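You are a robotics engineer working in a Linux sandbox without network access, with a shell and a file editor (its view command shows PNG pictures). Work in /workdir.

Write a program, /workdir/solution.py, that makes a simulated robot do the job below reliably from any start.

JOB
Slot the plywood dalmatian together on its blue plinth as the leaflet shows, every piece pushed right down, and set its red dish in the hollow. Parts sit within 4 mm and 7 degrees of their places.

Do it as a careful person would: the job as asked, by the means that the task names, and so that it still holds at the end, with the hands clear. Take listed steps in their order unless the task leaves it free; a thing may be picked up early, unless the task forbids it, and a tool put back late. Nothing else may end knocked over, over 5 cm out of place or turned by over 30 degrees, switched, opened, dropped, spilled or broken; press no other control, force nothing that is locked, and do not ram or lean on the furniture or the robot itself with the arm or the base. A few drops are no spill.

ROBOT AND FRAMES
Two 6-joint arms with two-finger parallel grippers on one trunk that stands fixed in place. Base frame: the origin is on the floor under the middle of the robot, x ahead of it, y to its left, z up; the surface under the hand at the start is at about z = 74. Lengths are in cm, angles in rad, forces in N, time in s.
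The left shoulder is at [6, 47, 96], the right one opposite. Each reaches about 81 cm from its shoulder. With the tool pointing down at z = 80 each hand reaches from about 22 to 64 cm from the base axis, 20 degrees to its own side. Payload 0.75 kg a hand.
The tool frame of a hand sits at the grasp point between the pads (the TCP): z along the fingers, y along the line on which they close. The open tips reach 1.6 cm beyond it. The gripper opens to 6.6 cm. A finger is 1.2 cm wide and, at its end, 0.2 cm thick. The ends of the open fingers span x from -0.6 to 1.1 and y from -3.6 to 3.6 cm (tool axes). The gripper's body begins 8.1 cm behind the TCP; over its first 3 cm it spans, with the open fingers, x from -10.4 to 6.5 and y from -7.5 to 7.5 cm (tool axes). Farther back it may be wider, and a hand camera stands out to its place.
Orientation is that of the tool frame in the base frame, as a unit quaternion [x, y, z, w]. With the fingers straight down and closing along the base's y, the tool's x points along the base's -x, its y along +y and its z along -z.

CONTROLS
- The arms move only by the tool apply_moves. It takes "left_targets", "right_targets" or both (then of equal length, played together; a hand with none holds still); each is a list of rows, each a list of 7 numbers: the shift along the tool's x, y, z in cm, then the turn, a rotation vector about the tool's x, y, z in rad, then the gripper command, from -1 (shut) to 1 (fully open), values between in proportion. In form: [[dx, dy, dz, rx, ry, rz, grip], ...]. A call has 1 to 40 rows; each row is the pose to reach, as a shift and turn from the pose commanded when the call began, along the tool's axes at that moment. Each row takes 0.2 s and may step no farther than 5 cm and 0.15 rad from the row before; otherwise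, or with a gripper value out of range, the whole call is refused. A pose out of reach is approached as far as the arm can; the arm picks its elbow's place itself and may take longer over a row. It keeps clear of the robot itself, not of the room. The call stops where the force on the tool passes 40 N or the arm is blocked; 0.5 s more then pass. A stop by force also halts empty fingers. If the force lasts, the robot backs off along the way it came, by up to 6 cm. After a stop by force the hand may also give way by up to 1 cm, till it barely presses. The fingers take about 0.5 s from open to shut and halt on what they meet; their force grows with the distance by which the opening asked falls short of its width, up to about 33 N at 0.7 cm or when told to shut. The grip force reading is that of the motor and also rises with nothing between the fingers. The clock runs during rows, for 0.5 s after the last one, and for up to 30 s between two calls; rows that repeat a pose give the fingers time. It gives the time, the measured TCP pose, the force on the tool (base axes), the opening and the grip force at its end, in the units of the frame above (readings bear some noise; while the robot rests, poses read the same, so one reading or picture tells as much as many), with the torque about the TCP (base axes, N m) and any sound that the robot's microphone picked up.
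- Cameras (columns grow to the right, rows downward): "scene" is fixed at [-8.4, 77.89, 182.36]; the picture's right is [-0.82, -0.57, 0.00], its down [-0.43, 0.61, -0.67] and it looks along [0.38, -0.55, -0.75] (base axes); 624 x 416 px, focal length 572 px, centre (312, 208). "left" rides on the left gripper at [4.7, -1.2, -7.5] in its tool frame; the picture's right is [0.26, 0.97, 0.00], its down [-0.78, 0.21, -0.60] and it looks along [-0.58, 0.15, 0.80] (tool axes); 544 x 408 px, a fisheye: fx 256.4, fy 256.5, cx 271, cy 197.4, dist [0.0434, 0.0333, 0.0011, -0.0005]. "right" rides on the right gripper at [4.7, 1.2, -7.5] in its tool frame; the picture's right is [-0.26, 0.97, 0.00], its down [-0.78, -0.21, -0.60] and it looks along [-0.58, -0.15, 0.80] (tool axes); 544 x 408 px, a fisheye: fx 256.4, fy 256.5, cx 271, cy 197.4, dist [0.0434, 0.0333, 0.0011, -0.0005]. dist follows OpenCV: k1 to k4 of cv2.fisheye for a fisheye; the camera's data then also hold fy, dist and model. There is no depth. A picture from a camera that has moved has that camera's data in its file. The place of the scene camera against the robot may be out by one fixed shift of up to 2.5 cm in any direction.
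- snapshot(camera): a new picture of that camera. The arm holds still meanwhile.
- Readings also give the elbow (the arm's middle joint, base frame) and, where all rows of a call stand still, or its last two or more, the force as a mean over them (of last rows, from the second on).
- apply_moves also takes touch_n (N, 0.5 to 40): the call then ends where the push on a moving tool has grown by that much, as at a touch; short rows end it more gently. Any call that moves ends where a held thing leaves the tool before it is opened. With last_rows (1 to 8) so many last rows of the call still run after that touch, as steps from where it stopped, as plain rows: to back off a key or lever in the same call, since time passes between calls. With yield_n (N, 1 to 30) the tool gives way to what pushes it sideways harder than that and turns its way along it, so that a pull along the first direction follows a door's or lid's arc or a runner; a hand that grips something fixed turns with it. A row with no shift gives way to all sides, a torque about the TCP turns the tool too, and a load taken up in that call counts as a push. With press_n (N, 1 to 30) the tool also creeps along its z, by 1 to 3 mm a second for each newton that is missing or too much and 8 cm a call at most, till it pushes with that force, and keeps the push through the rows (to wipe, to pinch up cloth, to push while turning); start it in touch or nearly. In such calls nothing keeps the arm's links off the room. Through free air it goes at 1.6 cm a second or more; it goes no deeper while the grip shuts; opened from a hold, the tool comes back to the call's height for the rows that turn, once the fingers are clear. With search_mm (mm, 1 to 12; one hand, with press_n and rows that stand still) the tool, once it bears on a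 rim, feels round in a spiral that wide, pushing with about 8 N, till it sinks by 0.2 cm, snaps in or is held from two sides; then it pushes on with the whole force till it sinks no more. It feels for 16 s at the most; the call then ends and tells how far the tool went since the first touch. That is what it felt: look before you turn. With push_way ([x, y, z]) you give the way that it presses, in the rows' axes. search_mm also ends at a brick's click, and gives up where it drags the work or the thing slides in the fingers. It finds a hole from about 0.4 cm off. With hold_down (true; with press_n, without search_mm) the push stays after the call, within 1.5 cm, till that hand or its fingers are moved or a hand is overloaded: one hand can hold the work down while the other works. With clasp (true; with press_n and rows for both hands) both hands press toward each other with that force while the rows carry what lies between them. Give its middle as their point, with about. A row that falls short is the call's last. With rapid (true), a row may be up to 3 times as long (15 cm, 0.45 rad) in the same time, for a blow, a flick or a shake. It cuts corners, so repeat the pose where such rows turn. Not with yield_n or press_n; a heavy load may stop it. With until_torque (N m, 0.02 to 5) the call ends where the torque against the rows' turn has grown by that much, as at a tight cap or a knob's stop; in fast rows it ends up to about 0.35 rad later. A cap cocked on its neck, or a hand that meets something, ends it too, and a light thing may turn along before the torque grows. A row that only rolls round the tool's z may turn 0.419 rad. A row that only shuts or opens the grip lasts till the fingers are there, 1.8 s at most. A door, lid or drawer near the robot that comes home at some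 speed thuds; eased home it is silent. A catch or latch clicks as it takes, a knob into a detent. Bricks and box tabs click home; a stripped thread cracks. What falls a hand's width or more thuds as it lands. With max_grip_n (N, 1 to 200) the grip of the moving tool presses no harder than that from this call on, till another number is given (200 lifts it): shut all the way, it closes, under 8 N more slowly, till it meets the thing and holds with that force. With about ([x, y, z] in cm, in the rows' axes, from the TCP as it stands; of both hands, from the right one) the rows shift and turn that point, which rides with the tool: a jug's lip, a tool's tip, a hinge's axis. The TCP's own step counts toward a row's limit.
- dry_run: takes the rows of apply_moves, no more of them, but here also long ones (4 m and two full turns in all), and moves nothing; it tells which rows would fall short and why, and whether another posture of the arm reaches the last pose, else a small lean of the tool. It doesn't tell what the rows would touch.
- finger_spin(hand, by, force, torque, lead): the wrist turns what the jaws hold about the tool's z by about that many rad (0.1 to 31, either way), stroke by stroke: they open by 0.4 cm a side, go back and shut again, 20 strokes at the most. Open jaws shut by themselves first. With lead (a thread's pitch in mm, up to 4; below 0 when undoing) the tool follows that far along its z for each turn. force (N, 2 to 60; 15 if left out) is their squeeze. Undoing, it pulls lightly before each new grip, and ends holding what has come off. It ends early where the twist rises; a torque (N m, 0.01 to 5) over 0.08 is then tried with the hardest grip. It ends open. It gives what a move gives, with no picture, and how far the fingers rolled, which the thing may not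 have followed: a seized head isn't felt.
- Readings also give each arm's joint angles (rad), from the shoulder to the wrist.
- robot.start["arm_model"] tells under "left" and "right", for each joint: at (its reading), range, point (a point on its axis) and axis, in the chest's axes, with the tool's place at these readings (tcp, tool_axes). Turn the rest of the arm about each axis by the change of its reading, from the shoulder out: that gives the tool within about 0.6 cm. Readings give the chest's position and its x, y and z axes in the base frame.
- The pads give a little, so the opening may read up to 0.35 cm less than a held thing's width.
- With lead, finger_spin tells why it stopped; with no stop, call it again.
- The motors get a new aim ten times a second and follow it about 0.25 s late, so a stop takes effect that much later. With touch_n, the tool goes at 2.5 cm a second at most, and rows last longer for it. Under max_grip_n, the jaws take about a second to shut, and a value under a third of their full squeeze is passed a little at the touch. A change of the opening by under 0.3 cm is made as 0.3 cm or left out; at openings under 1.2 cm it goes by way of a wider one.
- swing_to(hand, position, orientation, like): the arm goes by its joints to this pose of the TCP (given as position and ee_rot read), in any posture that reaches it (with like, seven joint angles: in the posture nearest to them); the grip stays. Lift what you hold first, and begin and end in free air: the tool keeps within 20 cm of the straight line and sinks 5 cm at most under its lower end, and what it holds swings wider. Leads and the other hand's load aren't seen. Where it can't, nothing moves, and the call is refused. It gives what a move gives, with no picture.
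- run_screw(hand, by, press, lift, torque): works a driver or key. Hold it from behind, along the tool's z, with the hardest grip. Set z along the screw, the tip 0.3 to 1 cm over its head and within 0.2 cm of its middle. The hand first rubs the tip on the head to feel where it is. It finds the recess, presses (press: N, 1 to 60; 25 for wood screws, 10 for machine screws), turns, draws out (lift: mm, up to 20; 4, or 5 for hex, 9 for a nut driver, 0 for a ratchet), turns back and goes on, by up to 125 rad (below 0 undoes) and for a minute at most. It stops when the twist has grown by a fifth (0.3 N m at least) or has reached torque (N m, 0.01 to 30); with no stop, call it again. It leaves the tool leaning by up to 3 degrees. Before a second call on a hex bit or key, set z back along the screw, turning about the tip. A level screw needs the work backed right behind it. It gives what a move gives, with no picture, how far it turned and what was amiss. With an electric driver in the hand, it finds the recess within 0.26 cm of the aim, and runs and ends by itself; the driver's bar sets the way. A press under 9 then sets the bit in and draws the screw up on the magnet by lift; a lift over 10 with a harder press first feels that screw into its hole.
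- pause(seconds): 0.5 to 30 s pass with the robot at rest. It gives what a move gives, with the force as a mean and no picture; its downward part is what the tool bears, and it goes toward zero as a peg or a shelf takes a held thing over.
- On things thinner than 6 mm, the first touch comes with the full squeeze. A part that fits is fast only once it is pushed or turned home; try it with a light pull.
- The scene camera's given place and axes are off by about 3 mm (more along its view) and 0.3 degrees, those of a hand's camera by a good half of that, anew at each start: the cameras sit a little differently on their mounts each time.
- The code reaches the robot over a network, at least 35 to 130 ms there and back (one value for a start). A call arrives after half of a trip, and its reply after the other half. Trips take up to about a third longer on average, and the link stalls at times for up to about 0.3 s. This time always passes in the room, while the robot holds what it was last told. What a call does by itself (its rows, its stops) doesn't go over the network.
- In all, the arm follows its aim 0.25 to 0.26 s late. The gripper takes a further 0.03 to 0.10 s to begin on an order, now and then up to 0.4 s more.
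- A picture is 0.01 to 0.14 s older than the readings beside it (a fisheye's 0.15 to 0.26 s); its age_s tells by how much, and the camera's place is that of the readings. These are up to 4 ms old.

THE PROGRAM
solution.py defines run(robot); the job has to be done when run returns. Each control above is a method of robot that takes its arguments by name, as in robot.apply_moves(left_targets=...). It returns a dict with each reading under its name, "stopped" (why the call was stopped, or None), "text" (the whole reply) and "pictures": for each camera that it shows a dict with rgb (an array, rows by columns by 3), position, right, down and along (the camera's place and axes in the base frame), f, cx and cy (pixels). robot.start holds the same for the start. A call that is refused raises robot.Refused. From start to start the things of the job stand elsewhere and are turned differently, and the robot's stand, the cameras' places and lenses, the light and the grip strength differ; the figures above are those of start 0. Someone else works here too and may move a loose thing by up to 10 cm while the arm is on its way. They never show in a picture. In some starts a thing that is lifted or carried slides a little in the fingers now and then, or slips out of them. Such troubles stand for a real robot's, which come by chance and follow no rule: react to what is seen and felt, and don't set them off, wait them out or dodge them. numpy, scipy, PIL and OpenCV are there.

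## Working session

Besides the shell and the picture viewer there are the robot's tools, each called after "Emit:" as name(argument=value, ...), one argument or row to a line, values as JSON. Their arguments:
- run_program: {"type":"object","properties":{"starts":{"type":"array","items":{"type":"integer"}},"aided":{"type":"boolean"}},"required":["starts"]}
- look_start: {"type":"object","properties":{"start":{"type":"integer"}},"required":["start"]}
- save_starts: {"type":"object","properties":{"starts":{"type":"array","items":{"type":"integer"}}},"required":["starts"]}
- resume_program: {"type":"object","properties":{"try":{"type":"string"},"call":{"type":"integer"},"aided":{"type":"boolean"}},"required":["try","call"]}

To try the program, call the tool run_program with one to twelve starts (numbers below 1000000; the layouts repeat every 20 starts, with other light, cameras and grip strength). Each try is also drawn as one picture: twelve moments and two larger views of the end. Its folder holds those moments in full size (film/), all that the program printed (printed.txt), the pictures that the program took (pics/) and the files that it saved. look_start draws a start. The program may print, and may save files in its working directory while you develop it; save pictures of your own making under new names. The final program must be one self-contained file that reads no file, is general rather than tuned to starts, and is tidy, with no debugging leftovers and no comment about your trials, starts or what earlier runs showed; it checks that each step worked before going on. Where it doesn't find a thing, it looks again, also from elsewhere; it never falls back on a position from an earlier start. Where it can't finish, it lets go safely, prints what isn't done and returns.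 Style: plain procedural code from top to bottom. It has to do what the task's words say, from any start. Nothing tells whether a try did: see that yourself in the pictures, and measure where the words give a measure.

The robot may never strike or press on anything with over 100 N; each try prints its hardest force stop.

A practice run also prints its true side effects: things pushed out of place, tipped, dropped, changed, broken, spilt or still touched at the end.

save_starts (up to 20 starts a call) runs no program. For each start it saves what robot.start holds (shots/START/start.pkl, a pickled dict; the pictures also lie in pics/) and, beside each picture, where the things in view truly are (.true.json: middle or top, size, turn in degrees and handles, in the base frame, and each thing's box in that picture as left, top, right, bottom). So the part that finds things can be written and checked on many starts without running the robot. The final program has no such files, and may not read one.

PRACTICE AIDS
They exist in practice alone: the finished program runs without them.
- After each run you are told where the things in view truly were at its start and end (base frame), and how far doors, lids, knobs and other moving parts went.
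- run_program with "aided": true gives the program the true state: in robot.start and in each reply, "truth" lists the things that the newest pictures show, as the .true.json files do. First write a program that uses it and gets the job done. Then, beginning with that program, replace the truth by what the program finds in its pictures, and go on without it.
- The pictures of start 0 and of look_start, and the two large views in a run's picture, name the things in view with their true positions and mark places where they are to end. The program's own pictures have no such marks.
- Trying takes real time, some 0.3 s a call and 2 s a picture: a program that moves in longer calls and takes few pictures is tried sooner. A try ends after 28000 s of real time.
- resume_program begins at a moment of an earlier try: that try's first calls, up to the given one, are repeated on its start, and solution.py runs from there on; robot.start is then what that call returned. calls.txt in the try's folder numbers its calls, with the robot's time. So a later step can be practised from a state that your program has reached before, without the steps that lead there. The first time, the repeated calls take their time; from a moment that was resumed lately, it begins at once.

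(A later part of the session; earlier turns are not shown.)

```bash
cd /workdir && cat dev/p0_head.py dev/p1_vision.py dev/p2_arm.py
```

```text
import cv2
import numpy as np
from scipy import ndimage, sparse
from scipy.spatial.transform import Rotation as Rot

TABLE_Z = 74.0
PIXEL = 0.0
EDGE_NOISE = 1.2
BLOOM = 0.45
HANDS = ('left', 'right')

# ---------------------------------------------------------------- geometry

def turn(axis, degrees):
    return Rot.from_euler(axis, degrees, degrees=True).as_matrix()


def pose(position=(0, 0, 0), rotation=np.eye(3)):
    T = np.eye(4)
    T[:3, :3], T[:3, 3] = rotation, position
    return T


def inv(T):
    return pose(-T[:3, :3].T @ T[:3, 3], T[:3, :3].T)


def apply(T, points):
    return np.asarray(points, float) @ T[:3, :3].T + T[:3, 3]


def nudge(d):
    """The pose of a shift d[:3] and a rotation vector d[3:]."""
    return pose(d[:3], Rot.from_rotvec(d[3:]).as_matrix())


def gap(A, B):
    """Shift and rotation vector from pose A to pose B, in A's axes."""
    D = inv(A) @ B
    return np.r_[D[:3, 3], Rot.from_matrix(D[:3, :3]).as_rotvec()]


def unit(v):
    return v / np.maximum(np.linalg.norm(v, axis=-1, keepdims=True), 1e-9)


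def spread(cm, degrees):
    return np.r_[np.ones(3) * cm, np.radians(np.ones(3) * degrees)]


# ---------------------------------------------------------------- shapes

COLOURS = {
    'unknown': (90, 90, 90), 'mat': (68, 112, 95), 'blue': (90, 145, 215), 'blue side': (42, 85, 135),
    'blue slot': (30, 50, 85), 'hollow': (70, 115, 175), 'wood': (190, 145, 92), 'wood side': (125, 85, 45),
    'wood slot': (60, 42, 28), 'white': (145, 141, 134), 'cut': (88, 65, 50), 'spot': (38, 36, 36),
    'red': (130, 34, 30), 'stud': (150, 105, 35), 'black': (38, 34, 34), 'tan': (120, 92, 50),
    'dish rim': (175, 52, 48), 'dish': (110, 18, 16)}
LABEL = {name: k for k, name in enumerate(COLOURS)}
TONE_AXES = np.array([(1, 1, 1), (1, 0, -1), (1, -2, 1)]).T / np.sqrt([3, 2, 6]) * (0.75, 1.5, 1.5)
SHARPNESS = (0.75, 0.45, 0.45)


def tone(rgb):
    """Brightness and two hues on a log scale. Brightness, which shadows change, counts less."""
    return (np.log(rgb + 25.0) @ TONE_AXES).astype(np.float32)


LOG_COLOURS = tone(np.array(list(COLOURS.values())))


def circle(u, v, radius, n=20):
    a = np.arange(n) * 2 * np.pi / n
    return np.c_[u + radius * np.cos(a), v + radius * np.sin(a)]


def rectangle(u, v, width, height):
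    return np.array([(-1, -1), (1, -1), (1, 1), (-1, 1)]) * (width / 2, height / 2) + (u, v)


def along_outline(outline, step):
    """Points spaced along a closed outline, with its direction at each."""
    points, ways = [], []
    for a, b in zip(outline, np.roll(outline, -1, 0)):
        n = max(1, round(np.linalg.norm(b - a) / step))
        points += [a + (b - a) * (k + 0.5) / n for k in range(n)]
        ways += [unit(b - a)] * n
    return np.array(points), np.array(ways)


def make_shape(outline, thick, face, side, marks=(), step=0.15, faces=2):
    """A slab: an outline in (u, v), thick along w, with coloured marks. A symmetric one looks alike from behind."""
    outline = np.array(outline, float)
    low, high = outline.min(0), outline.max(0)
    flip = -1 if np.allclose(np.sort(outline[:, 0]), np.sort(-outline[:, 0])) else 1
    cell = 0.02
    chart = np.zeros(np.ceil((high - low)[::-1] / cell).astype(int) + 2, np.uint8)
    points, ways = [], []
    for line, label, pitch in [(outline, face, step)] + [(m, name, min(step, 0.2)) for m, name in marks]:
        inside = chart > 0
        cv2.fillPoly(chart, [np.round((line - low) / cell * 8).astype(np.int32)], LABEL[label], shift=3)
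        if line is not outline:
            chart[~inside] = 0
        p, t = along_outline(line, pitch)
        for w, sense in [(thick / 2, 1), (-thick / 2, flip)][:faces]:
            points.append(np.c_[p * (sense, 1), np.full(len(p), w)])
            ways.append(np.c_[t * (sense, 1), np.zeros(len(p))])
    if len(outline) == 4:
        points.append([(u, v, w * thick) for u, v in outline for w in np.linspace(-0.35, 0.35, 5)])
        ways.append([(0, 0, 1)] * 20)
    return {'outline': outline, 'low': np.r_[low, -thick / 2], 'high': np.r_[high, thick / 2], 'cell': cell,
            'chart': chart, 'flip': flip, 'side': LABEL[side], 'points': np.concatenate(points),
            'ways': np.concatenate(ways)}


def cast(origin, rays, bodies):
    """Distance, colour label and body number of what each ray meets first."""
    far = np.full(len(rays), 500.0)
    label = np.zeros(len(rays), int)
    owner = np.full(len(rays), -1)
    t = (TABLE_Z - origin[2]) / np.minimum(rays[:, 2], -1e-6)
    far[t < far], label[t < 500] = t[t < far], LABEL['mat']
    for number, (shape, T) in enumerate(bodies):
        o, d = apply(inv(T), origin), rays @ T[:3, :3]
        d = np.where(np.abs(d) < 1e-9, 1e-9, d)
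        a, b = (shape['low'] - o) / d, (shape['high'] - o) / d
        first, last = np.minimum(a, b), np.maximum(a, b)
        k = np.nonzero((first.max(1) < last.min(1)) & (last.min(1) > 0) & (first.max(1) < far))[0]
        if not len(k):
            continue
        d, t0, t1 = d[k], first[k, 2], last[k, 2]
        on_face = (o[:2] + t0[:, None] * d[:, :2]) * (shape['flip'] if o[2] < 0 else 1, 1)
        cell = np.round((on_face - shape['low'][:2]) / shape['cell'])
        within = (cell >= 0).all(1) & (cell < shape['chart'].shape[::-1]).all(1) & (t0 > 0)
        cell = np.where(within[:, None], cell, 0).astype(int)
        met = np.where(within, shape['chart'][cell[:, 1], cell[:, 0]], 0)
        t = np.where(met > 0, t0, np.inf)
        m = np.nonzero(met == 0)[0]
        if len(m):
            start = shape['outline'] - o[:2]
            edge = np.roll(start, -1, 0) - start
            cross = d[m, :1] * edge[:, 1] - d[m, 1:2] * edge[:, 0] + 1e-12
            s = (start[:, 0] * edge[:, 1] - start[:, 1] * edge[:, 0]) / cross
            f = (start[:, 0] * d[m, 1:2] - start[:, 1] * d[m, :1]) / cross
            good = (f >= 0) & (f <= 1) & (s > np.maximum(t0[m, None], 0)) & (s < t1[m, None])
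            t[m], met[m] = np.where(good, s, np.inf).min(1), shape['side']
        nearer = t < far[k]
        k = k[nearer]
        far[k], label[k], owner[k] = t[nearer], met[nearer], number
    return far, label, owner


# ---------------------------------------------------------------- cameras

def to_pixels(lens, X):
    """Pixels of points given in the camera's axes."""
    r = np.maximum(np.hypot(X[..., 0], X[..., 1]), 1e-9)
    t = np.arctan2(r, X[..., 2])
    if 'dist' in lens:
        k, t2 = lens['dist'], np.minimum(t * t, 2.5)
        scale = t * (1 + t2 * (k[0] + t2 * (k[1] + t2 * (k[2] + t2 * k[3])))) / r
    else:
        scale = np.tan(np.minimum(t, 1.5)) / r
    return np.stack([lens['cx'] + PIXEL + lens['f'] * scale * X[..., 0],
                     lens['cy'] + PIXEL + lens.get('fy', lens['f']) * scale * X[..., 1]], -1)


def to_rays(lens, pixels):
    """Unit rays in the camera's axes through these pixels."""
    q = (pixels - (lens['cx'] + PIXEL, lens['cy'] + PIXEL)) / (lens['f'], lens.get('fy', lens['f']))
    r = np.maximum(np.linalg.norm(q, axis=-1), 1e-9)
    t = np.arctan(r)
    if 'dist' in lens:
        k = lens['dist']
        grid = np.linspace(0, 1.5, 600)
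        t = np.interp(r, grid * (1 + grid ** 2 * (k[0] + grid ** 2 * (k[1] + grid ** 2 * (k[2] + grid ** 2 * k[3])))), grid)
    return np.concatenate([q * (np.sin(t) / r)[..., None], np.cos(t)[..., None]], -1)


def camera_pose(picture):
    axes = np.array([picture['right'], picture['down'], picture['along']], float).T
    return pose(picture['position'], Rot.from_matrix(axes).as_matrix())


FINGER_HULLS = [
    np.array([(0.85, 0, 1.7), (0.85, 0.2, 1.7), (0.05, 0, 1.7), (0.05, 0.2, 1.7), (2.1, 0.2, -3.5), (2.1, 2.0, -3.5),
              (-2.7, 0.4, -5.5), (-2.7, 2.5, -5.5)]),
    np.array([(x, y, z) for x, z in [(2.6, -5.7), (2.75, -4.7), (2.2, -3.75), (1.2, -3.4), (-2.7, -5.5), (-2.7, -8)]
              for y in (0.2, 2.7)] + [(1.6, 0.2, -8), (1.6, 3.6, -8)])]


def free_pixels(picture, mount=None, opening=0.0):
    """Where the picture shows the room: not its rim, nor the hand's own fingers."""
    rows, columns = picture['rgb'].shape[:2]
    free = np.zeros((rows, columns), np.uint8)
    free[4:-4, 4:-4] = 1
    if mount is not None:
        v, u = np.mgrid[:rows, :columns]
        free[(np.hypot(u - picture['cx'], v - picture['cy']) > 288) | (v > 375)] = 0
        fingers = np.zeros_like(free)
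        for side in (-1, 1):
            for hull in FINGER_HULLS:
                P = apply(inv(mount), hull * (1, side, 1) + (0, side * opening / 2, 0))
                P = ((P[:, None] + P[None]) / 2).reshape(-1, 3)
                cv2.fillConvexPoly(fingers, cv2.convexHull(to_pixels(picture, P).astype(np.int32)), 1)
        free[cv2.dilate(fingers, np.ones((11, 11), np.uint8)) > 0] = 0
    return free > 0


# ---------------------------------------------------------------- fitting shapes to a picture

def read_at(image, pixels):
    p = pixels.astype(np.float32)
    return cv2.remap(image, p[..., 0], p[..., 1], cv2.INTER_LINEAR, borderMode=cv2.BORDER_REPLICATE)


def seen_edges(view, camera, bodies, wanted):
    """The edge points of the wanted bodies that the camera should see, with the step in colour across each."""
    lens, back = view['picture'], inv(camera)
    local = np.concatenate([bodies[k][0]['points'] for k in wanted])
    way = np.concatenate([bodies[k][0]['ways'] @ bodies[k][1][:3, :3].T for k in wanted])
    world = np.concatenate([apply(bodies[k][1], bodies[k][0]['points']) for k in wanted])
    owner = np.concatenate([np.full(len(bodies[k][0]['points']), k) for k in wanted])
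    pixel = to_pixels(lens, apply(back, world))
    tangent = (to_pixels(lens, apply(back, world + 0.01 * way)) - pixel) * 100
    at = np.clip(np.round(pixel).astype(int), 0, np.array(view['free'].shape[::-1]) - 1)
    k = np.nonzero(view['free'][at[:, 1], at[:, 0]])[0]
    sight = world[k] - camera[:3, 3]
    k = k[cast(camera[:3, 3], unit(sight), bodies)[0] > np.linalg.norm(sight, axis=1) - 0.06]
    heading = (np.arctan2(tangent[k, 1], tangent[k, 0]) // 0.8).astype(int) + 4
    k = k[np.unique(((at[k, 0] // 2) * 1000 + at[k, 1] // 2) * 10 + heading, return_index=True)[1]]
    normal = unit(tangent[k])[:, ::-1] * (1, -1)
    across = pixel[k, None] + normal[:, None] * np.array([-1.3, 1.3, -2.8, 2.8])[:, None]
    rays = to_rays(lens, across.reshape(-1, 2)) @ camera[:3, :3].T
    label = cast(camera[:3, 3], rays, bodies)[1].reshape(-1, 4)
    sides = LOG_COLOURS[label[:, :2]]
    step = (sides[:, 1] - sides[:, 0]) * SHARPNESS
    size = np.linalg.norm(step, axis=1)
    scatter = np.array([0.33, 0.085, 0.05]) ** 2 + (0.4 * step) ** 2 + (np.abs(sides).max(1) * (0, 0.13, 0.13)) ** 2
    worth = np.minimum(size / 0.45, 1) ** 2 * 0.4 ** (label[:, :2] != label[:, 2:]).sum(1)
    edges = {'local': local[k], 'owner': owner[k], 'normal': normal, 'step': step, 'scatter': scatter,
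             'worth': worth, 'label': label[:, :2]}
    return {key: values[(size > 0.17) & (label > 0).all(1)] for key, values in edges.items()}


def edge_motion(view, camera, bodies, edges, loose):
    """Pixels of the edge points, and how they move as the camera and each loose body are nudged."""
    X = np.zeros((len(edges['owner']), 3))
    J = np.zeros((len(X), 3, 6 + 6 * len(loose)))
    for k in np.unique(edges['owner']):
        m = edges['owner'] == k
        X[m] = apply(inv(camera) @ bodies[k][1], edges['local'][m])
    for column, (frame, members) in enumerate([(view['pivot'], None)] + loose):
        m = np.ones(len(X), bool) if members is None else np.isin(edges['owner'], members)
        F = frame if members is None else inv(camera) @ frame
        block = np.zeros((m.sum(), 3, 6))
        block[:, :, :3] = F[:3, :3]
        block[:, :, 3:] = np.cross(F[:3, :3].T[None], (X[m] - F[:3, 3])[:, None]).transpose(0, 2, 1)
        J[m, :, 6 * column:6 * column + 6] = -block if members is None else block
    pixel = to_pixels(view['picture'], X)
    D = np.stack([(to_pixels(view['picture'], X + 1e-3 * e) - pixel) * 1e3 for e in np.eye(3)], -1)
    return pixel, D @ J


def muted(step):
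    """A step in colour with its brightness capped, as a face in the light may be far brighter than usual."""
    return np.concatenate([0.8 * np.tanh(step[..., :1] / 0.8), step[..., 1:]], -1)


def match_edges(view, pixel, edges, reach):
    """How far along its normal each edge point finds its edge in the picture, and how clear that edge is."""
    s = np.arange(-np.ceil(reach) - 2, np.ceil(reach) + 2.1, 0.5)
    normal = edges['normal']
    line = pixel[:, None] + normal[:, None] * s[:, None]
    side = normal[:, None, ::-1] * (0.8, -0.8)
    profile = (read_at(view['log'], line + side) + read_at(view['log'], line - side)) / 2
    change = profile[:, 4:] - profile[:, :-4]
    s = s[2:-2]
    unlike = ((muted(change) - muted(edges['step'][:, None])) ** 2 / edges['scatter'][:, None]).sum(2)
    size = np.linalg.norm(change, axis=2)
    clear = np.clip(size / 0.12 - 0.4, 0, 1) * np.minimum(3 * np.exp(-unlike / 2), 1)
    clear *= read_at(view['free'].astype(np.float32), line[:, 2:-2]) > 0.5
    peak = (size[:, 1:-1] >= size[:, :-2]) & (size[:, 1:-1] > size[:, 2:])
    score = peak * (clear * np.tanh(size / 0.3) * np.exp(-0.5 * (s / (0.8 * reach)) ** 2))[:, 1:-1]
    k, n = score.argmax(1) + 1, np.arange(len(pixel))
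    a, b, c = size[n, k - 1], size[n, k], size[n, k + 1]
    shift = s[k] + 0.25 * np.clip((a - c) / np.minimum(a - 2 * b + c, -1e-6), -1, 1)
    shift += BLOOM * change[n, k, 0] * np.abs(change[n, k, 0])
    return shift, clear[n, k] * (score.max(1) > 0)


def coarse_search(view, pixel, motion, edges, sigma):
    """The nudge within about sigma that lays the edge points best on edges of the picture."""
    rng = np.random.default_rng(0)
    k = rng.permutation(len(pixel))[:350]
    pixel, motion = pixel[k], motion[k]
    template = (edges['normal'][k, :, None] * unit(edges['step'][k])[:, None]).reshape(-1, 6).astype(np.float32)
    size = np.linalg.norm(edges['step'][k], axis=1)
    mean, root = np.zeros(len(sigma)), np.diag(sigma)
    rows, columns = view['free'].shape
    for _ in range(9):
        wobble = np.sqrt(np.mean(np.sum((motion @ root) ** 2, axis=(1, 2))))
        if wobble < 1.2:
            break
        blur = float(np.clip(wobble / 5, 1.0, 5.0))
        soft = cv2.GaussianBlur(view['log'], (0, 0), blur)
        slope = np.concatenate([np.gradient(soft, axis=1), np.gradient(soft, axis=0)], 2) * (2.5 * blur + 1)
        slope *= view['free'][..., None]
        tries = mean + rng.standard_normal((1200, len(sigma))) @ root.T
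        at = np.round(pixel + np.einsum('nij,kj->kni', motion, tries)).astype(int)
        found = slope[np.clip(at[..., 1], 0, rows - 1), np.clip(at[..., 0], 0, columns - 1)]
        score = np.tanh(np.einsum('knc,nc->kn', found, template) / (1.1 * size)).mean(1)
        score -= 0.002 * ((tries / sigma) ** 2).sum(1)
        best = tries[np.argsort(-score)[:30]]
        mean = best[:10].mean(0)
        root = np.linalg.cholesky(0.8 * np.cov(best.T) + 0.15 * root @ root.T)
    return mean


def fit(view, camera, camera_sigma, bodies, wanted, loose=(), search=True):
    """Moves the camera and the loose groups of bodies until the wanted bodies' edges lie on the picture's.

    bodies: (shape, pose) pairs. loose: (frame, body numbers, sigma) for each group that may be off as one.
    Gives the camera, the bodies, each body's count of edge points and of those found, and the remaining doubt.
    """
    sigma = np.concatenate([camera_sigma] + [group[2] for group in loose]) + 1e-6
    x = np.zeros(len(sigma))

    def placed():
        moved, frames = list(bodies), []
        for n, (frame, members, _) in reversed(list(enumerate(loose))):
            shift = frame @ nudge(x[6 * n + 6:6 * n + 12]) @ inv(frame)
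            frames = [(shift @ f if set(m) <= set(members) else f, m) for f, m in frames]
            frames.insert(0, (shift @ frame, members))
            for k in members:
                moved[k] = (moved[k][0], shift @ moved[k][1])
        return camera @ view['pivot'] @ nudge(x[:6]) @ inv(view['pivot']), moved, frames

    result = {'camera': camera, 'frames': [group[0] for group in loose], 'bodies': list(bodies),
              'doubt': np.diag(sigma ** 2), 'hits': np.zeros(len(bodies)), 'count': np.zeros(len(bodies))}
    for stage, reach in enumerate([0] * search + [6, 4, 3, 2.5, 2, 2, 1.5, 1.5]):
        now, moved, frames = placed()
        if stage in (0, 1, 3, 6):
            edges = seen_edges(view, now, moved, wanted)
        if len(edges['owner']) < 12:
            return result
        pixel, motion = edge_motion(view, now, moved, edges, frames)
        if reach == 0:
            x += coarse_search(view, pixel, motion, edges, sigma)
            continue
        shift, clear = match_edges(view, pixel, edges, reach)
        A = np.einsum('ni,nij->nj', edges['normal'], motion)
        step = np.zeros(len(x))
        for _ in range(4):
            weight = clear / (1 + ((shift - A @ step) / (0.25 * reach)) ** 2) ** 2 / EDGE_NOISE ** 2
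            H = A.T @ (A * weight[:, None]) + np.diag(sigma ** -2)
            step = np.linalg.solve(H, A.T @ (weight * shift) - x / sigma ** 2)
        x += step
    now, moved, frames = placed()
    hit = (clear > 0.3) & (np.abs(shift - A @ step) < 1.1)
    count = np.bincount(edges['owner'], edges['worth'], len(bodies))
    result.update(camera=now, frames=[f for f, _ in frames], bodies=moved, count=count, edges=edges, hit=hit,
                  hits=np.bincount(edges['owner'], hit * edges['worth'], len(bodies)),
                  doubt=np.linalg.inv(H), pixel=pixel, rest=shift - A @ step)
    return result


def make_view(picture, mount=None, opening=0.0):
    smooth = cv2.GaussianBlur(picture['rgb'].astype(np.float32), (0, 0), 0.5)
    return {'picture': picture, 'log': tone(smooth), 'free': free_pixels(picture, mount, opening),
            'pivot': np.eye(4) if mount is None else inv(mount)}


# ---------------------------------------------------------------- arm kinematics

SHOULDER = {'left': np.array([6.0, 47.0, 96.0]), 'right': np.array([6.0, -47.0, 96.0])}
SENSE = {'left': -1.0, 'right': 1.0}
UPPER_ARM = np.array([5.95, 0.0, 30.0])
UPPER_LENGTH = np.linalg.norm(UPPER_ARM)
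FOREARM = 30.0
HAND = 19.98
GREATEST_LEAN = 1.37
DOWN = np.diag([-1.0, 1.0, -1.0])
HAND_BALLS = np.array([(4.8, 0, -8, 1.2)] + [(x, side * y, z, radius) for side in (1, -1) for x, y, z, radius in [
    (0, 3.9, -1.7, 1.3), (0, 3.4, -4.7, 2.7), (0, 4.2, -8.5, 3.3), (-7.9, 2.6, -10.2, 2.2)]])


def chain(hand, q):
    """The tool's pose at these six joint angles, with each joint's point and axis."""
    R, p = np.eye(3), SHOULDER[hand]
    points, axes = [], []
    for angle, axis, link in zip(q, 'zyyzyz', [0, UPPER_ARM, (0, 0, FOREARM), 0, 0, (0, 0, HAND)]):
        way = np.array([0.0, 1.0, 0.0]) if axis == 'y' else np.array([0.0, 0.0, SENSE[hand]])
        points.append(p)
        axes.append(R @ way)
        R = R @ Rot.from_rotvec(way * angle).as_matrix()
        p = p + R @ (np.zeros(3) + link)
    return pose(p, R), np.array(points), np.array(axes)


def wrist_of(hand, T):
    """The wrist's place from the shoulder, for one pose of the tool or many."""
    return T[..., :3, 3] - HAND * T[..., :3, 2] - SHOULDER[hand]


def spare_stretch(hand, T):
    """How much farther the wrist could go, with the upper arm leaning no more than it may."""
    x, y, z = np.moveaxis(wrist_of(hand, T), -1, 0)
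    out = np.hypot(x, y)
    lean = np.minimum(np.arctan2(out, z), GREATEST_LEAN)
    return FOREARM - np.hypot(out - UPPER_LENGTH * np.sin(lean), z - UPPER_LENGTH * np.cos(lean))


def off_body(T):
    """The hand's distance from the robot's platform and from the feet of its arms."""
    x, y, z = np.moveaxis(T[..., :3, :] @ np.c_[HAND_BALLS[:, :3], np.ones(len(HAND_BALLS))].T, -2, 0)
    platform = np.maximum(x - 17.8, 0) ** 2 + np.maximum(z - 82.6, 0) ** 2
    feet = np.maximum(np.hypot(x - 6, np.abs(y) - 47) - 9.5, 0) ** 2 + np.maximum(z - 104, 0) ** 2
    return (np.sqrt(np.minimum(platform, feet)) - HAND_BALLS[:, 3]).min(-1)


def spare_room(hand, T):
    return np.minimum(spare_stretch(hand, T), 4 * (off_body(T) - 1.2))


def joints_for(hand, T):
    """Joint angles with the elbow up; a pose too far off gives those of the straight arm."""
    x, y, z = np.moveaxis(wrist_of(hand, T), -1, 0)
    offset = np.arctan2(UPPER_ARM[0], UPPER_ARM[2])
    cosine = (x * x + y * y + z * z - UPPER_LENGTH ** 2 - FOREARM ** 2) / (2 * UPPER_LENGTH * FOREARM)
    bend, swing = np.arccos(np.clip(cosine, -1, 1)), np.arctan2(y, x)
    lift = np.arctan2(np.hypot(x, y), z) - np.arctan2(FOREARM * np.sin(bend), UPPER_LENGTH + FOREARM * np.cos(bend))
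    a, b, c = np.moveaxis(T[..., :3, :3], (-2, -1), (0, 1))
    a, b = np.cos(swing) * a + np.sin(swing) * b, np.cos(swing) * b - np.sin(swing) * a
    a, c = np.cos(lift + bend) * a - np.sin(lift + bend) * c, np.cos(lift + bend) * c + np.sin(lift + bend) * a
    s = SENSE[hand]
    return np.stack([s * swing, lift - offset, bend + offset, s * np.arctan2(b[2], a[2]),
                     np.arccos(np.clip(c[2], -1, 1)), s * np.arctan2(c[1], -c[0])], -1)


def leaning(position, bearing, tilt):
    """A tool pose that points down, with the camera toward the bearing and the wrist tilted that way (degrees)."""
    return pose(position, turn('z', bearing - 180) @ turn('y', -tilt) @ DOWN)


def bearing_of(way):
    return np.degrees(np.arctan2(way[1], way[0]))
```

```bash
cd /workdir && cat dev/p3_parts.py dev/p4_motion.py
```

```text
# ---------------------------------------------------------------- the kit

def pairs(text):
    return [tuple(float(x) for x in pair.split(',')) for pair in text.split()]


def mirrored(text):
    """A symmetric outline from its right half."""
    half = pairs(text)
    return half + [(-u, v) for u, v in reversed(half) if u > 0]


def slot(u, mouth, floor):
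    """A chamfered slot in an outline that runs anticlockwise."""
    s = np.sign(floor - mouth)
    return [(u - 0.36 * s, mouth), (u - 0.215 * s, mouth + 0.28 * s), (u - 0.215 * s, floor),
            (u + 0.215 * s, floor), (u + 0.215 * s, mouth + 0.28 * s), (u + 0.36 * s, mouth)]


def spots(text, colour='spot'):
    """Ellipses, each given by its middle, its two radii and the angle of the first."""
    return [(circle(0, 0, 1) * (a, b) @ turn('z', angle)[:2, :2].T + (u, v), colour)
            for u, v, a, b, angle in pairs(text)]


def plywood(outline, face='white', marks=()):
    return make_shape(outline, 0.4, face, 'cut', marks)


SHAPES = {
    'front legs': plywood(mirrored(
        '.95,6.75 1.12,6.65 1.2,6.45 1.2,2.25 .96,1.97 .9,1.83 .9,1.15 1.25,1.15 1.25,.31 1.45,0 2.44,0 2.65,.31 '
        '2.65,1.15 3,1.15 3,1.75 2.86,2.04 2.6,2.28 2.6,7.5 2.7,8 2.7,9.62 2.64,10 2.37,10.5 1.96,10.81 1.41,10.95 '
        '.36,10.95 .215,10.67 .215,9.15'),
        marks=spots('1.9,3.57,.28,.34,166 -1.89,5.15,.33,.39,12 1.69,7.75,.33,.39,122 -1.5,9.13,.42,.49,105')),
    'hind legs': plywood(mirrored(
        '.41,6.75 .61,6.56 .77,5.94 1.06,5.38 1.34,5.09 1.7,4.78 1.7,2.3 1.4,2.01 1.3,1.85 1.3,1.15 1.7,1.15 1.7,.31 '
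        '1.9,0 2.9,0 3.1,.31 3.1,1.15 3.5,1.15 3.5,1.74 3.42,1.97 3.28,2.11 2.9,2.3 2.9,5.63 3.06,6.07 3.22,6.73 '
        '3.29,7.57 3.23,8.38 3.02,9.14 2.71,9.73 2.21,10.19 2.09,10.47 1.95,10.66 1.66,10.87 1.31,10.95 .36,10.95 '
        '.215,10.67 .215,9.15'),
        marks=spots('-2.29,3.75,.29,.34,101 2,6.75,.42,.49,9 -2,8.13,.5,.59,170 1.4,9.54,.33,.39,51')),
    'backbone': plywood(
        pairs('-11,6.4 -10.62,2.37 -9.45,0') + slot(-6, 0, 2) + slot(7.2, 0, 2) + pairs('10.8,0 10.98,2.85 10.78,3')
        + slot(9.4, 3, 1.6) + pairs('7.87,3 7.6,3.9 7.4,4')
        + [p for u in (5, 2.8, 0.6, -1.6, -3.8) for p in slot(u, 4, 2)] + pairs('-5.8,4 -6.54,6.2 -6.7,6.4')
        + slot(-8.4, 6.4, 5),
        marks=spots('-.54,1,.41,.49,63 3.86,1,.41,.49,175 8.35,1.22,.33,.38,129 -4.92,1.2,.41,.49,131 '
                    '-9.21,2,.5,.59,42 1.66,2.6,.33,.39,29 -2.73,2.8,.33,.39,99 6.06,2.82,.33,.39,138 '
                    '-7.42,4.4,.41,.49,97')),
    'large rib': plywood(mirrored(
        '.215,3 .215,.28 .36,0 1.19,0 1.63,.07 2.05,.24 2.35,.46 2.69,.9 2.86,1.35 2.9,1.66 2.9,4.2 2.86,4.63 '
        '2.68,5.14 2.4,5.49 2.05,5.77 1.61,5.95 1.21,6'),
        marks=spots('-1.49,1.61,.33,.39,106 1.8,2.41,.5,.59,144 -.2,4,.25,.29,45 -1.7,4.2,.55,.64,58 1.2,5,.38,.44,7')),
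    'small rib': plywood(mirrored(
        '.215,1.8 .215,.28 .36,0 1.2,.02 1.56,.15 1.74,.29 1.99,.62 2.1,1 2.1,3.3 2.04,3.68 1.81,4.06 1.46,4.31 '
        '1.15,4.4'),
        marks=spots('-1.2,1.41,.37,.44,175 1.09,3.01,.46,.54,164 -.8,3.6,.25,.29,89')),
    'collar': plywood(mirrored(
        '.215,1.2 .215,.28 .36,0 1.2,0 1.78,.17 2,.4 2.17,.72 2.3,1.2 2.3,3.93 2.15,4.49 1.98,4.75 1.71,4.96 1.3,5.1 '
        '.36,5.1 .215,4.82 .215,3.9'), 'red', spots('1.4,2.58,.3,.3,0 -1.4,2.58,.3,.3,0', 'stud')),
    'rump': plywood(mirrored(
        '.215,1.8 .215,.28 .36,0 1.72,0 2.19,.16 2.46,.42 2.59,.74 2.59,2.47 2.47,2.94 1.56,5.08 1.34,5.33 1.07,5.46 '
        '.73,5.5 .36,5.5 .215,5.22 .215,4.4'),
        marks=spots('1.59,1.02,.29,.34,99 -1.4,2.01,.5,.59,128 1.19,3.21,.33,.39,6')),
    'tail': plywood(
        pairs('-1.55,.15 -1.43,0') + slot(-0.47, 0, 1.25)
        + pairs('.95,0 1.09,.1 1.09,2 1.33,2.73 1.48,3.27 1.55,3.98 1.54,4.44 1.39,5.19 1.17,5.69 .77,6.38 .45,6.6 '
                '.24,6.59 .06,6.48 .02,6.27 .33,5.73 .52,5.25 .59,4.68 .5,3.98 .39,3.6 .15,3.1 -.31,2.5 -.63,2.2 '
                '-.93,2.01 -1.49,1.96 -1.55,1.78'),
        marks=spots('.63,3,.34,.4,73 1.04,4.58,.26,.3,166 .45,6.15,.42,.42,0')),
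    'head': plywood(
        pairs('-3.83,4.43 -3.9,4.06 -3.89,3.27 -3.77,2.92 -3.51,2.66 -3.28,2.56 -2.9,2.53 -.95,2.53 -.62,2.32 -.49,2 '
              '-.49,0') + slot(1.92, 0, 1.4)
        + pairs('3.52,0 3.52,3.11 3.59,3.41 3.79,3.77 3.9,4.48 3.78,5.11 3.42,5.74 2.88,6.21 2.18,6.52')
        + slot(1.53, 6.58, 5) + pairs('.5,6.51 -.2,6.2 -.66,5.83 -1.12,5.14 -1.31,4.94 -1.51,4.85')
        + slot(-2.27, 4.84, 4.34) + pairs('-3.21,4.84 -3.46,4.78 -3.69,4.62'),
        marks=spots('1.01,1.64,.42,.5,20 -.88,3.34,.21,.25,120 2.92,3.63,.42,.5,97 -3.6,4.26,.45,.5,153 .03,5.03,.32,.32,0')),
    'bone': plywood(mirrored(
        '.215,1.4 .215,1 .36,.75 1.6,.75 1.65,.3 1.9,.06 2.25,0 2.6,.1 2.9,.4 3,.78 2.9,1.15 2.7,1.45 2.9,1.75 3,2.12 '
        '2.9,2.5 2.6,2.8 2.25,2.9 1.9,2.84 1.65,2.6 1.6,2.15'), 'tan'),
    'ears': plywood(mirrored(
        '.215,1.95 .215,1.07 .36,.8 1.26,.8 1.4,.67 1.68,.26 2,.02 2.6,0 2.79,.11 3,.43 3.13,.87 3.19,1.43 3.13,2.11 '
        '2.98,2.77 2.65,3.49 2.35,3.85 2.06,4.06 1.7,4.1 1.43,4.04 1.14,4.1'), 'black'),
    'dish': make_shape(circle(0, 0, 2.15, 32), 2.4, 'dish rim', 'dish', [(circle(0, 0, 1.85, 32), 'dish')], faces=1),
    'plinth': make_shape(
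        rectangle(0, 0, 30, 13), 2.8, 'blue', 'blue side',
        [(rectangle(u, side * v, 0.68, 1.68), 'blue slot') for u, v in ((-6.4, 1.95), (6.8, 2.4)) for side in (1, -1)]
        + [(circle(-11.17, -3.29, 2.35, 32), 'hollow')], 0.3),
    'rack': make_shape(rectangle(0, 0, 24, 21), 2.4, 'wood', 'wood side', step=0.3)}

UPRIGHT = turn('x', 90)

# Each rack's pieces, with their places (u, v) on it.
RACKS = {
    'left rack': {'hind legs': (-7.2, 8.25), 'front legs': (1.0, 8.25), 'rump': (8.2, 8.25),
                  'large rib a': (-7.15, 0.75), 'small rib a': (0.85, 0.75), 'large rib b': (8.1, 0.75),
                  'ears': (-7.2, -6.75), 'large rib c': (1.05, -6.75), 'small rib b': (8.2, -6.75)},
    'right rack': {'backbone': (0.0, 8.25), 'head': (-6.2, 0.75), 'tail': (2.2, 0.75), 'collar': (8.45, 0.75),
                   'bone': (-6.25, -6.75), 'dish': (5.0, -5.8)}}


def kind_of(name):
    return name[:-2] if 'rib' in name else name.split()[-1] if 'rack' in name else name


def racked(rack, name):
    """A piece's pose on its rack."""
    u, v = RACKS[rack][name]
    return pose((u, v, 1.2)) if name == 'dish' else pose((u, v, 0), UPRIGHT)


# The leaflet's steps. For each piece: its place (u, z) on the plinth and the pieces that it slots into.
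STEPS = {
    'dish': (-11.17, 2.05, ()),
    'front legs': (-6.4, 0.25, ()),
    'hind legs': (6.8, 0.25, ()),
    'backbone': (-0.4, 7.4, ('front legs', 'hind legs')),
    'large rib a': (-4.2, 6.4, ('backbone',)),
    'large rib b': (-2.0, 6.4, ('backbone',)),
    'large rib c': (0.2, 6.4, ('backbone',)),
    'small rib a': (2.4, 7.6, ('backbone',)),
    'small rib b': (4.6, 7.6, ('backbone',)),
    'collar': (-8.8, 11.2, ('backbone',)),
    'rump': (9.0, 7.2, ('backbone',)),
    'tail': (9.47, 10.35, ('rump',)),
    'head': (-10.72, 13.7, ('collar',)),
    'bone': (-12.99, 16.64, ('head',)),
    'ears': (-9.19, 16.75, ('head',))}

# For each kind of piece: the points (u, v) that have to meet their slots, and the heights above its place at
# which it can catch on a rim: first where the two slots' mouths meet, then where a mouth meets a slot's floor.
JOINTS = {
    'dish': ([(0, 0)], [0.55]), 'front legs': ([(-1.95, 0), (1.95, 0)], [1.15]),
    'hind legs': ([(-2.4, 0), (2.4, 0)], [1.15]), 'backbone': ([(-6, 2), (7.2, 2)], [3.8, 2.0]),
    'large rib': ([(0, 3)], [5.0, 3.0, 2.0]), 'small rib': ([(0, 1.8)], [3.8, 2.0]),
    'collar': ([(0, 1.2)], [2.6, 1.4]), 'rump': ([(0, 1.8)], [3.2, 1.8]), 'tail': ([(-0.47, 1.25)], [2.35, 1.25]),
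    'head': ([(1.92, 1.4)], [2.6, 1.4]), 'bone': ([(0, 1.4)], [1.15, 0.65]), 'ears': ([(0, 1.95)], [2.73, 1.58])}
LENGTHWISE = ('backbone', 'tail', 'head')
HOLLOW_V = -3.29

# Where the fingertips go on each kind of piece: (u, v, the way along u that the wrist leans).
GRIPS = {
    'front legs': [(0.3, 8.0, 1)], 'hind legs': [(0.3, 8.0, 1)], 'large rib': [(1.2, 4.0, 1)],
    'small rib': [(1.1, 2.7, 1)], 'collar': [(0.7, 3.2, 1)], 'rump': [(0.5, 3.8, 1)], 'ears': [(1.2, 2.2, 1)],
    'bone': [(2.0, 1.6, 1)], 'head': [(0.3, 4.0, -1), (2.2, 4.0, 1)], 'tail': [(1.2, 3.3, -1), (0.5, 3.3, 1)],
    'backbone': [(0.2, 1.9, -1), (-2.0, 1.9, -1), (-6.9, 4.4, -1), (-1.2, 1.9, 1), (3.2, 1.9, 1), (5.5, 1.9, 1)]}
FINGERTIP = np.array([0.45, 0.0, 1.65])


def seated(name, way=1):
    """A piece's pose on the plinth; a piece that stands across the dog may face either way."""
    u, z = STEPS[name][:2]
    if name == 'dish':
        return pose((u, HOLLOW_V, z), turn('z', way))
    return pose((u, 0, z), UPRIGHT if name in LENGTHWISE else turn('z', 90 * way) @ UPRIGHT)


def joint_points(name):
    return np.array([(u, v, 0) for u, v in JOINTS[kind_of(name)][0]])


def hand_for(name):
    return 'left' if name in RACKS['left rack'] else 'right'


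# ---------------------------------------------------------------- moving the soft arms

ARMS = {}
FULL_OPENING = 6.6
FRICTION_LAG = np.array([5, 12, 5, 3, 3, 5]) * 1e-3
LEAST_MOVE = np.array([1.5, 2, 2, 3, 3, 3]) * 1e-3
JOINT_NOISE = np.array([2, 2.5, 5, 3, 4, 3]) * 1e-3


def note_readings(reply):
    for hand in HANDS:
        arm = ARMS[hand]
        arm['read'] = pose(reply[hand + '_position'], Rot.from_quat(reply[hand + '_ee_rot']).as_matrix())
        arm['q'] = joints_for(hand, arm['read'])
        arm['opening'] = reply[hand + '_gripper_width']


def start_arms(start):
    """Each joint rests off its command by a sag, and by a lag against the way it moved: 'trail' learns both."""
    for hand in HANDS:
        ARMS[hand] = {'grip': FULL_OPENING, 'trail': np.c_[np.zeros(6), FRICTION_LAG], 'residue': np.eye(4),
                      'trail doubt': np.tile(np.diag([8e-3, 2e-3]) ** 2, (6, 1, 1)), 'way': np.zeros(6),
                      'midplane': 0.0}
    note_readings(start)
    for arm in ARMS.values():
        arm['command'] = arm['q'].copy()


def learn_trail(arm, moved, travel):
    arm['trail doubt'] += np.diag([1.2e-2, 2e-3]) ** 2 * min(travel, 0.5) + np.diag([8e-4, 2e-4]) ** 2
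    for j in np.nonzero(moved)[0]:
        h, P = np.array([1, -arm['way'][j]]), arm['trail doubt'][j]
        gain = P @ h / (h @ P @ h + JOINT_NOISE[j] ** 2)
        arm['trail'][j] += gain * (arm['q'][j] - arm['command'][j] - h @ arm['trail'][j])
        P -= np.outer(gain, h @ P)
    arm['trail'][:, 1] = np.clip(arm['trail'][:, 1], 0.6 * FRICTION_LAG, 1.7 * FRICTION_LAG)


def send(robot, hand, commands, **options):
    """Plays these joint commands, split into rows that are short enough. Tells whether they ran to their end."""
    arm = ARMS[hand]
    rows = [arm['command']]
    for q in commands:
        d = gap(chain(hand, rows[-1])[0], chain(hand, q)[0])
        n = int(max(np.linalg.norm(d[:3]) / 4, np.linalg.norm(d[3:]) / 0.12)) + 1
        rows += list(np.linspace(rows[-1], q, n + 1)[1:])
    grip = float(np.clip(2 * arm['grip'] / FULL_OPENING - 1, -1, 1))
    for first in range(1, len(rows), 40):
        base = chain(hand, arm['command'])[0]
        targets = [gap(base, chain(hand, q)[0]).tolist() + [grip] for q in rows[first:first + 40]]
        reply = robot.apply_moves(**{hand + '_targets': targets}, **options)
        note_readings(reply)
        arm['command'] = rows[first:first + 40][-1]
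        if reply['stopped'] or 'as far as' in reply['text']:
            arm['command'], arm['trail'][:, 0] = arm['q'].copy(), 0
            arm['trail doubt'][:, 0, 0] += 12e-3 ** 2
            return False
    return True


def follow(robot, hand, path, free=True, **options):
    """Moves the joints through these readings, leading each joint by its sag and lag."""
    arm = ARMS[hand]
    sag, lag = arm['trail'].T
    begin = last = arm['q']
    commands, slid = [arm['command']], np.zeros(6)
    for q in path:
        moves = np.abs(q - last) > LEAST_MOVE
        way = np.where(moves, np.sign(q - last), arm['way'])
        lead = np.where(moves, way * lag - sag, commands[-1] - last)
        if (way != arm['way']).any():
            commands.append(np.where(way != arm['way'], last + lead, commands[-1]))
        slid = np.where(way == arm['way'], slid, 0) + moves * np.abs(q - last)
        last, arm['way'] = np.where(moves, q, last), way
        commands.append(np.where(moves, q + lead, commands[-1]))
    arrived = send(robot, hand, commands[1:] + commands[-1:], **options)
    if arrived and free:
        slid = np.minimum(slid, np.abs(arm['q'] - begin) + 0.02 * (len(path) > 1))
        learn_trail(arm, slid > 3e-3, np.abs(arm['q'] - begin)[:3].sum())
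    return arrived


def drive(robot, hand, q):
    """Goes on to these joint readings against a load, by adding to the command what is still missing."""
    arm = ARMS[hand]
    return send(robot, hand, [arm['command'] + q - arm['q']] * 2)


def wound_up(hand):
    """How far the command lies beyond where the tool has got to."""
    arm = ARMS[hand]
    return np.linalg.norm(gap(arm['read'], chain(hand, arm['command'] + arm['trail'][:, 0])[0])[:3])


def set_grip(robot, hand, opening, **options):
    ARMS[hand]['grip'] = opening
    send(robot, hand, [ARMS[hand]['command']], **options)
```

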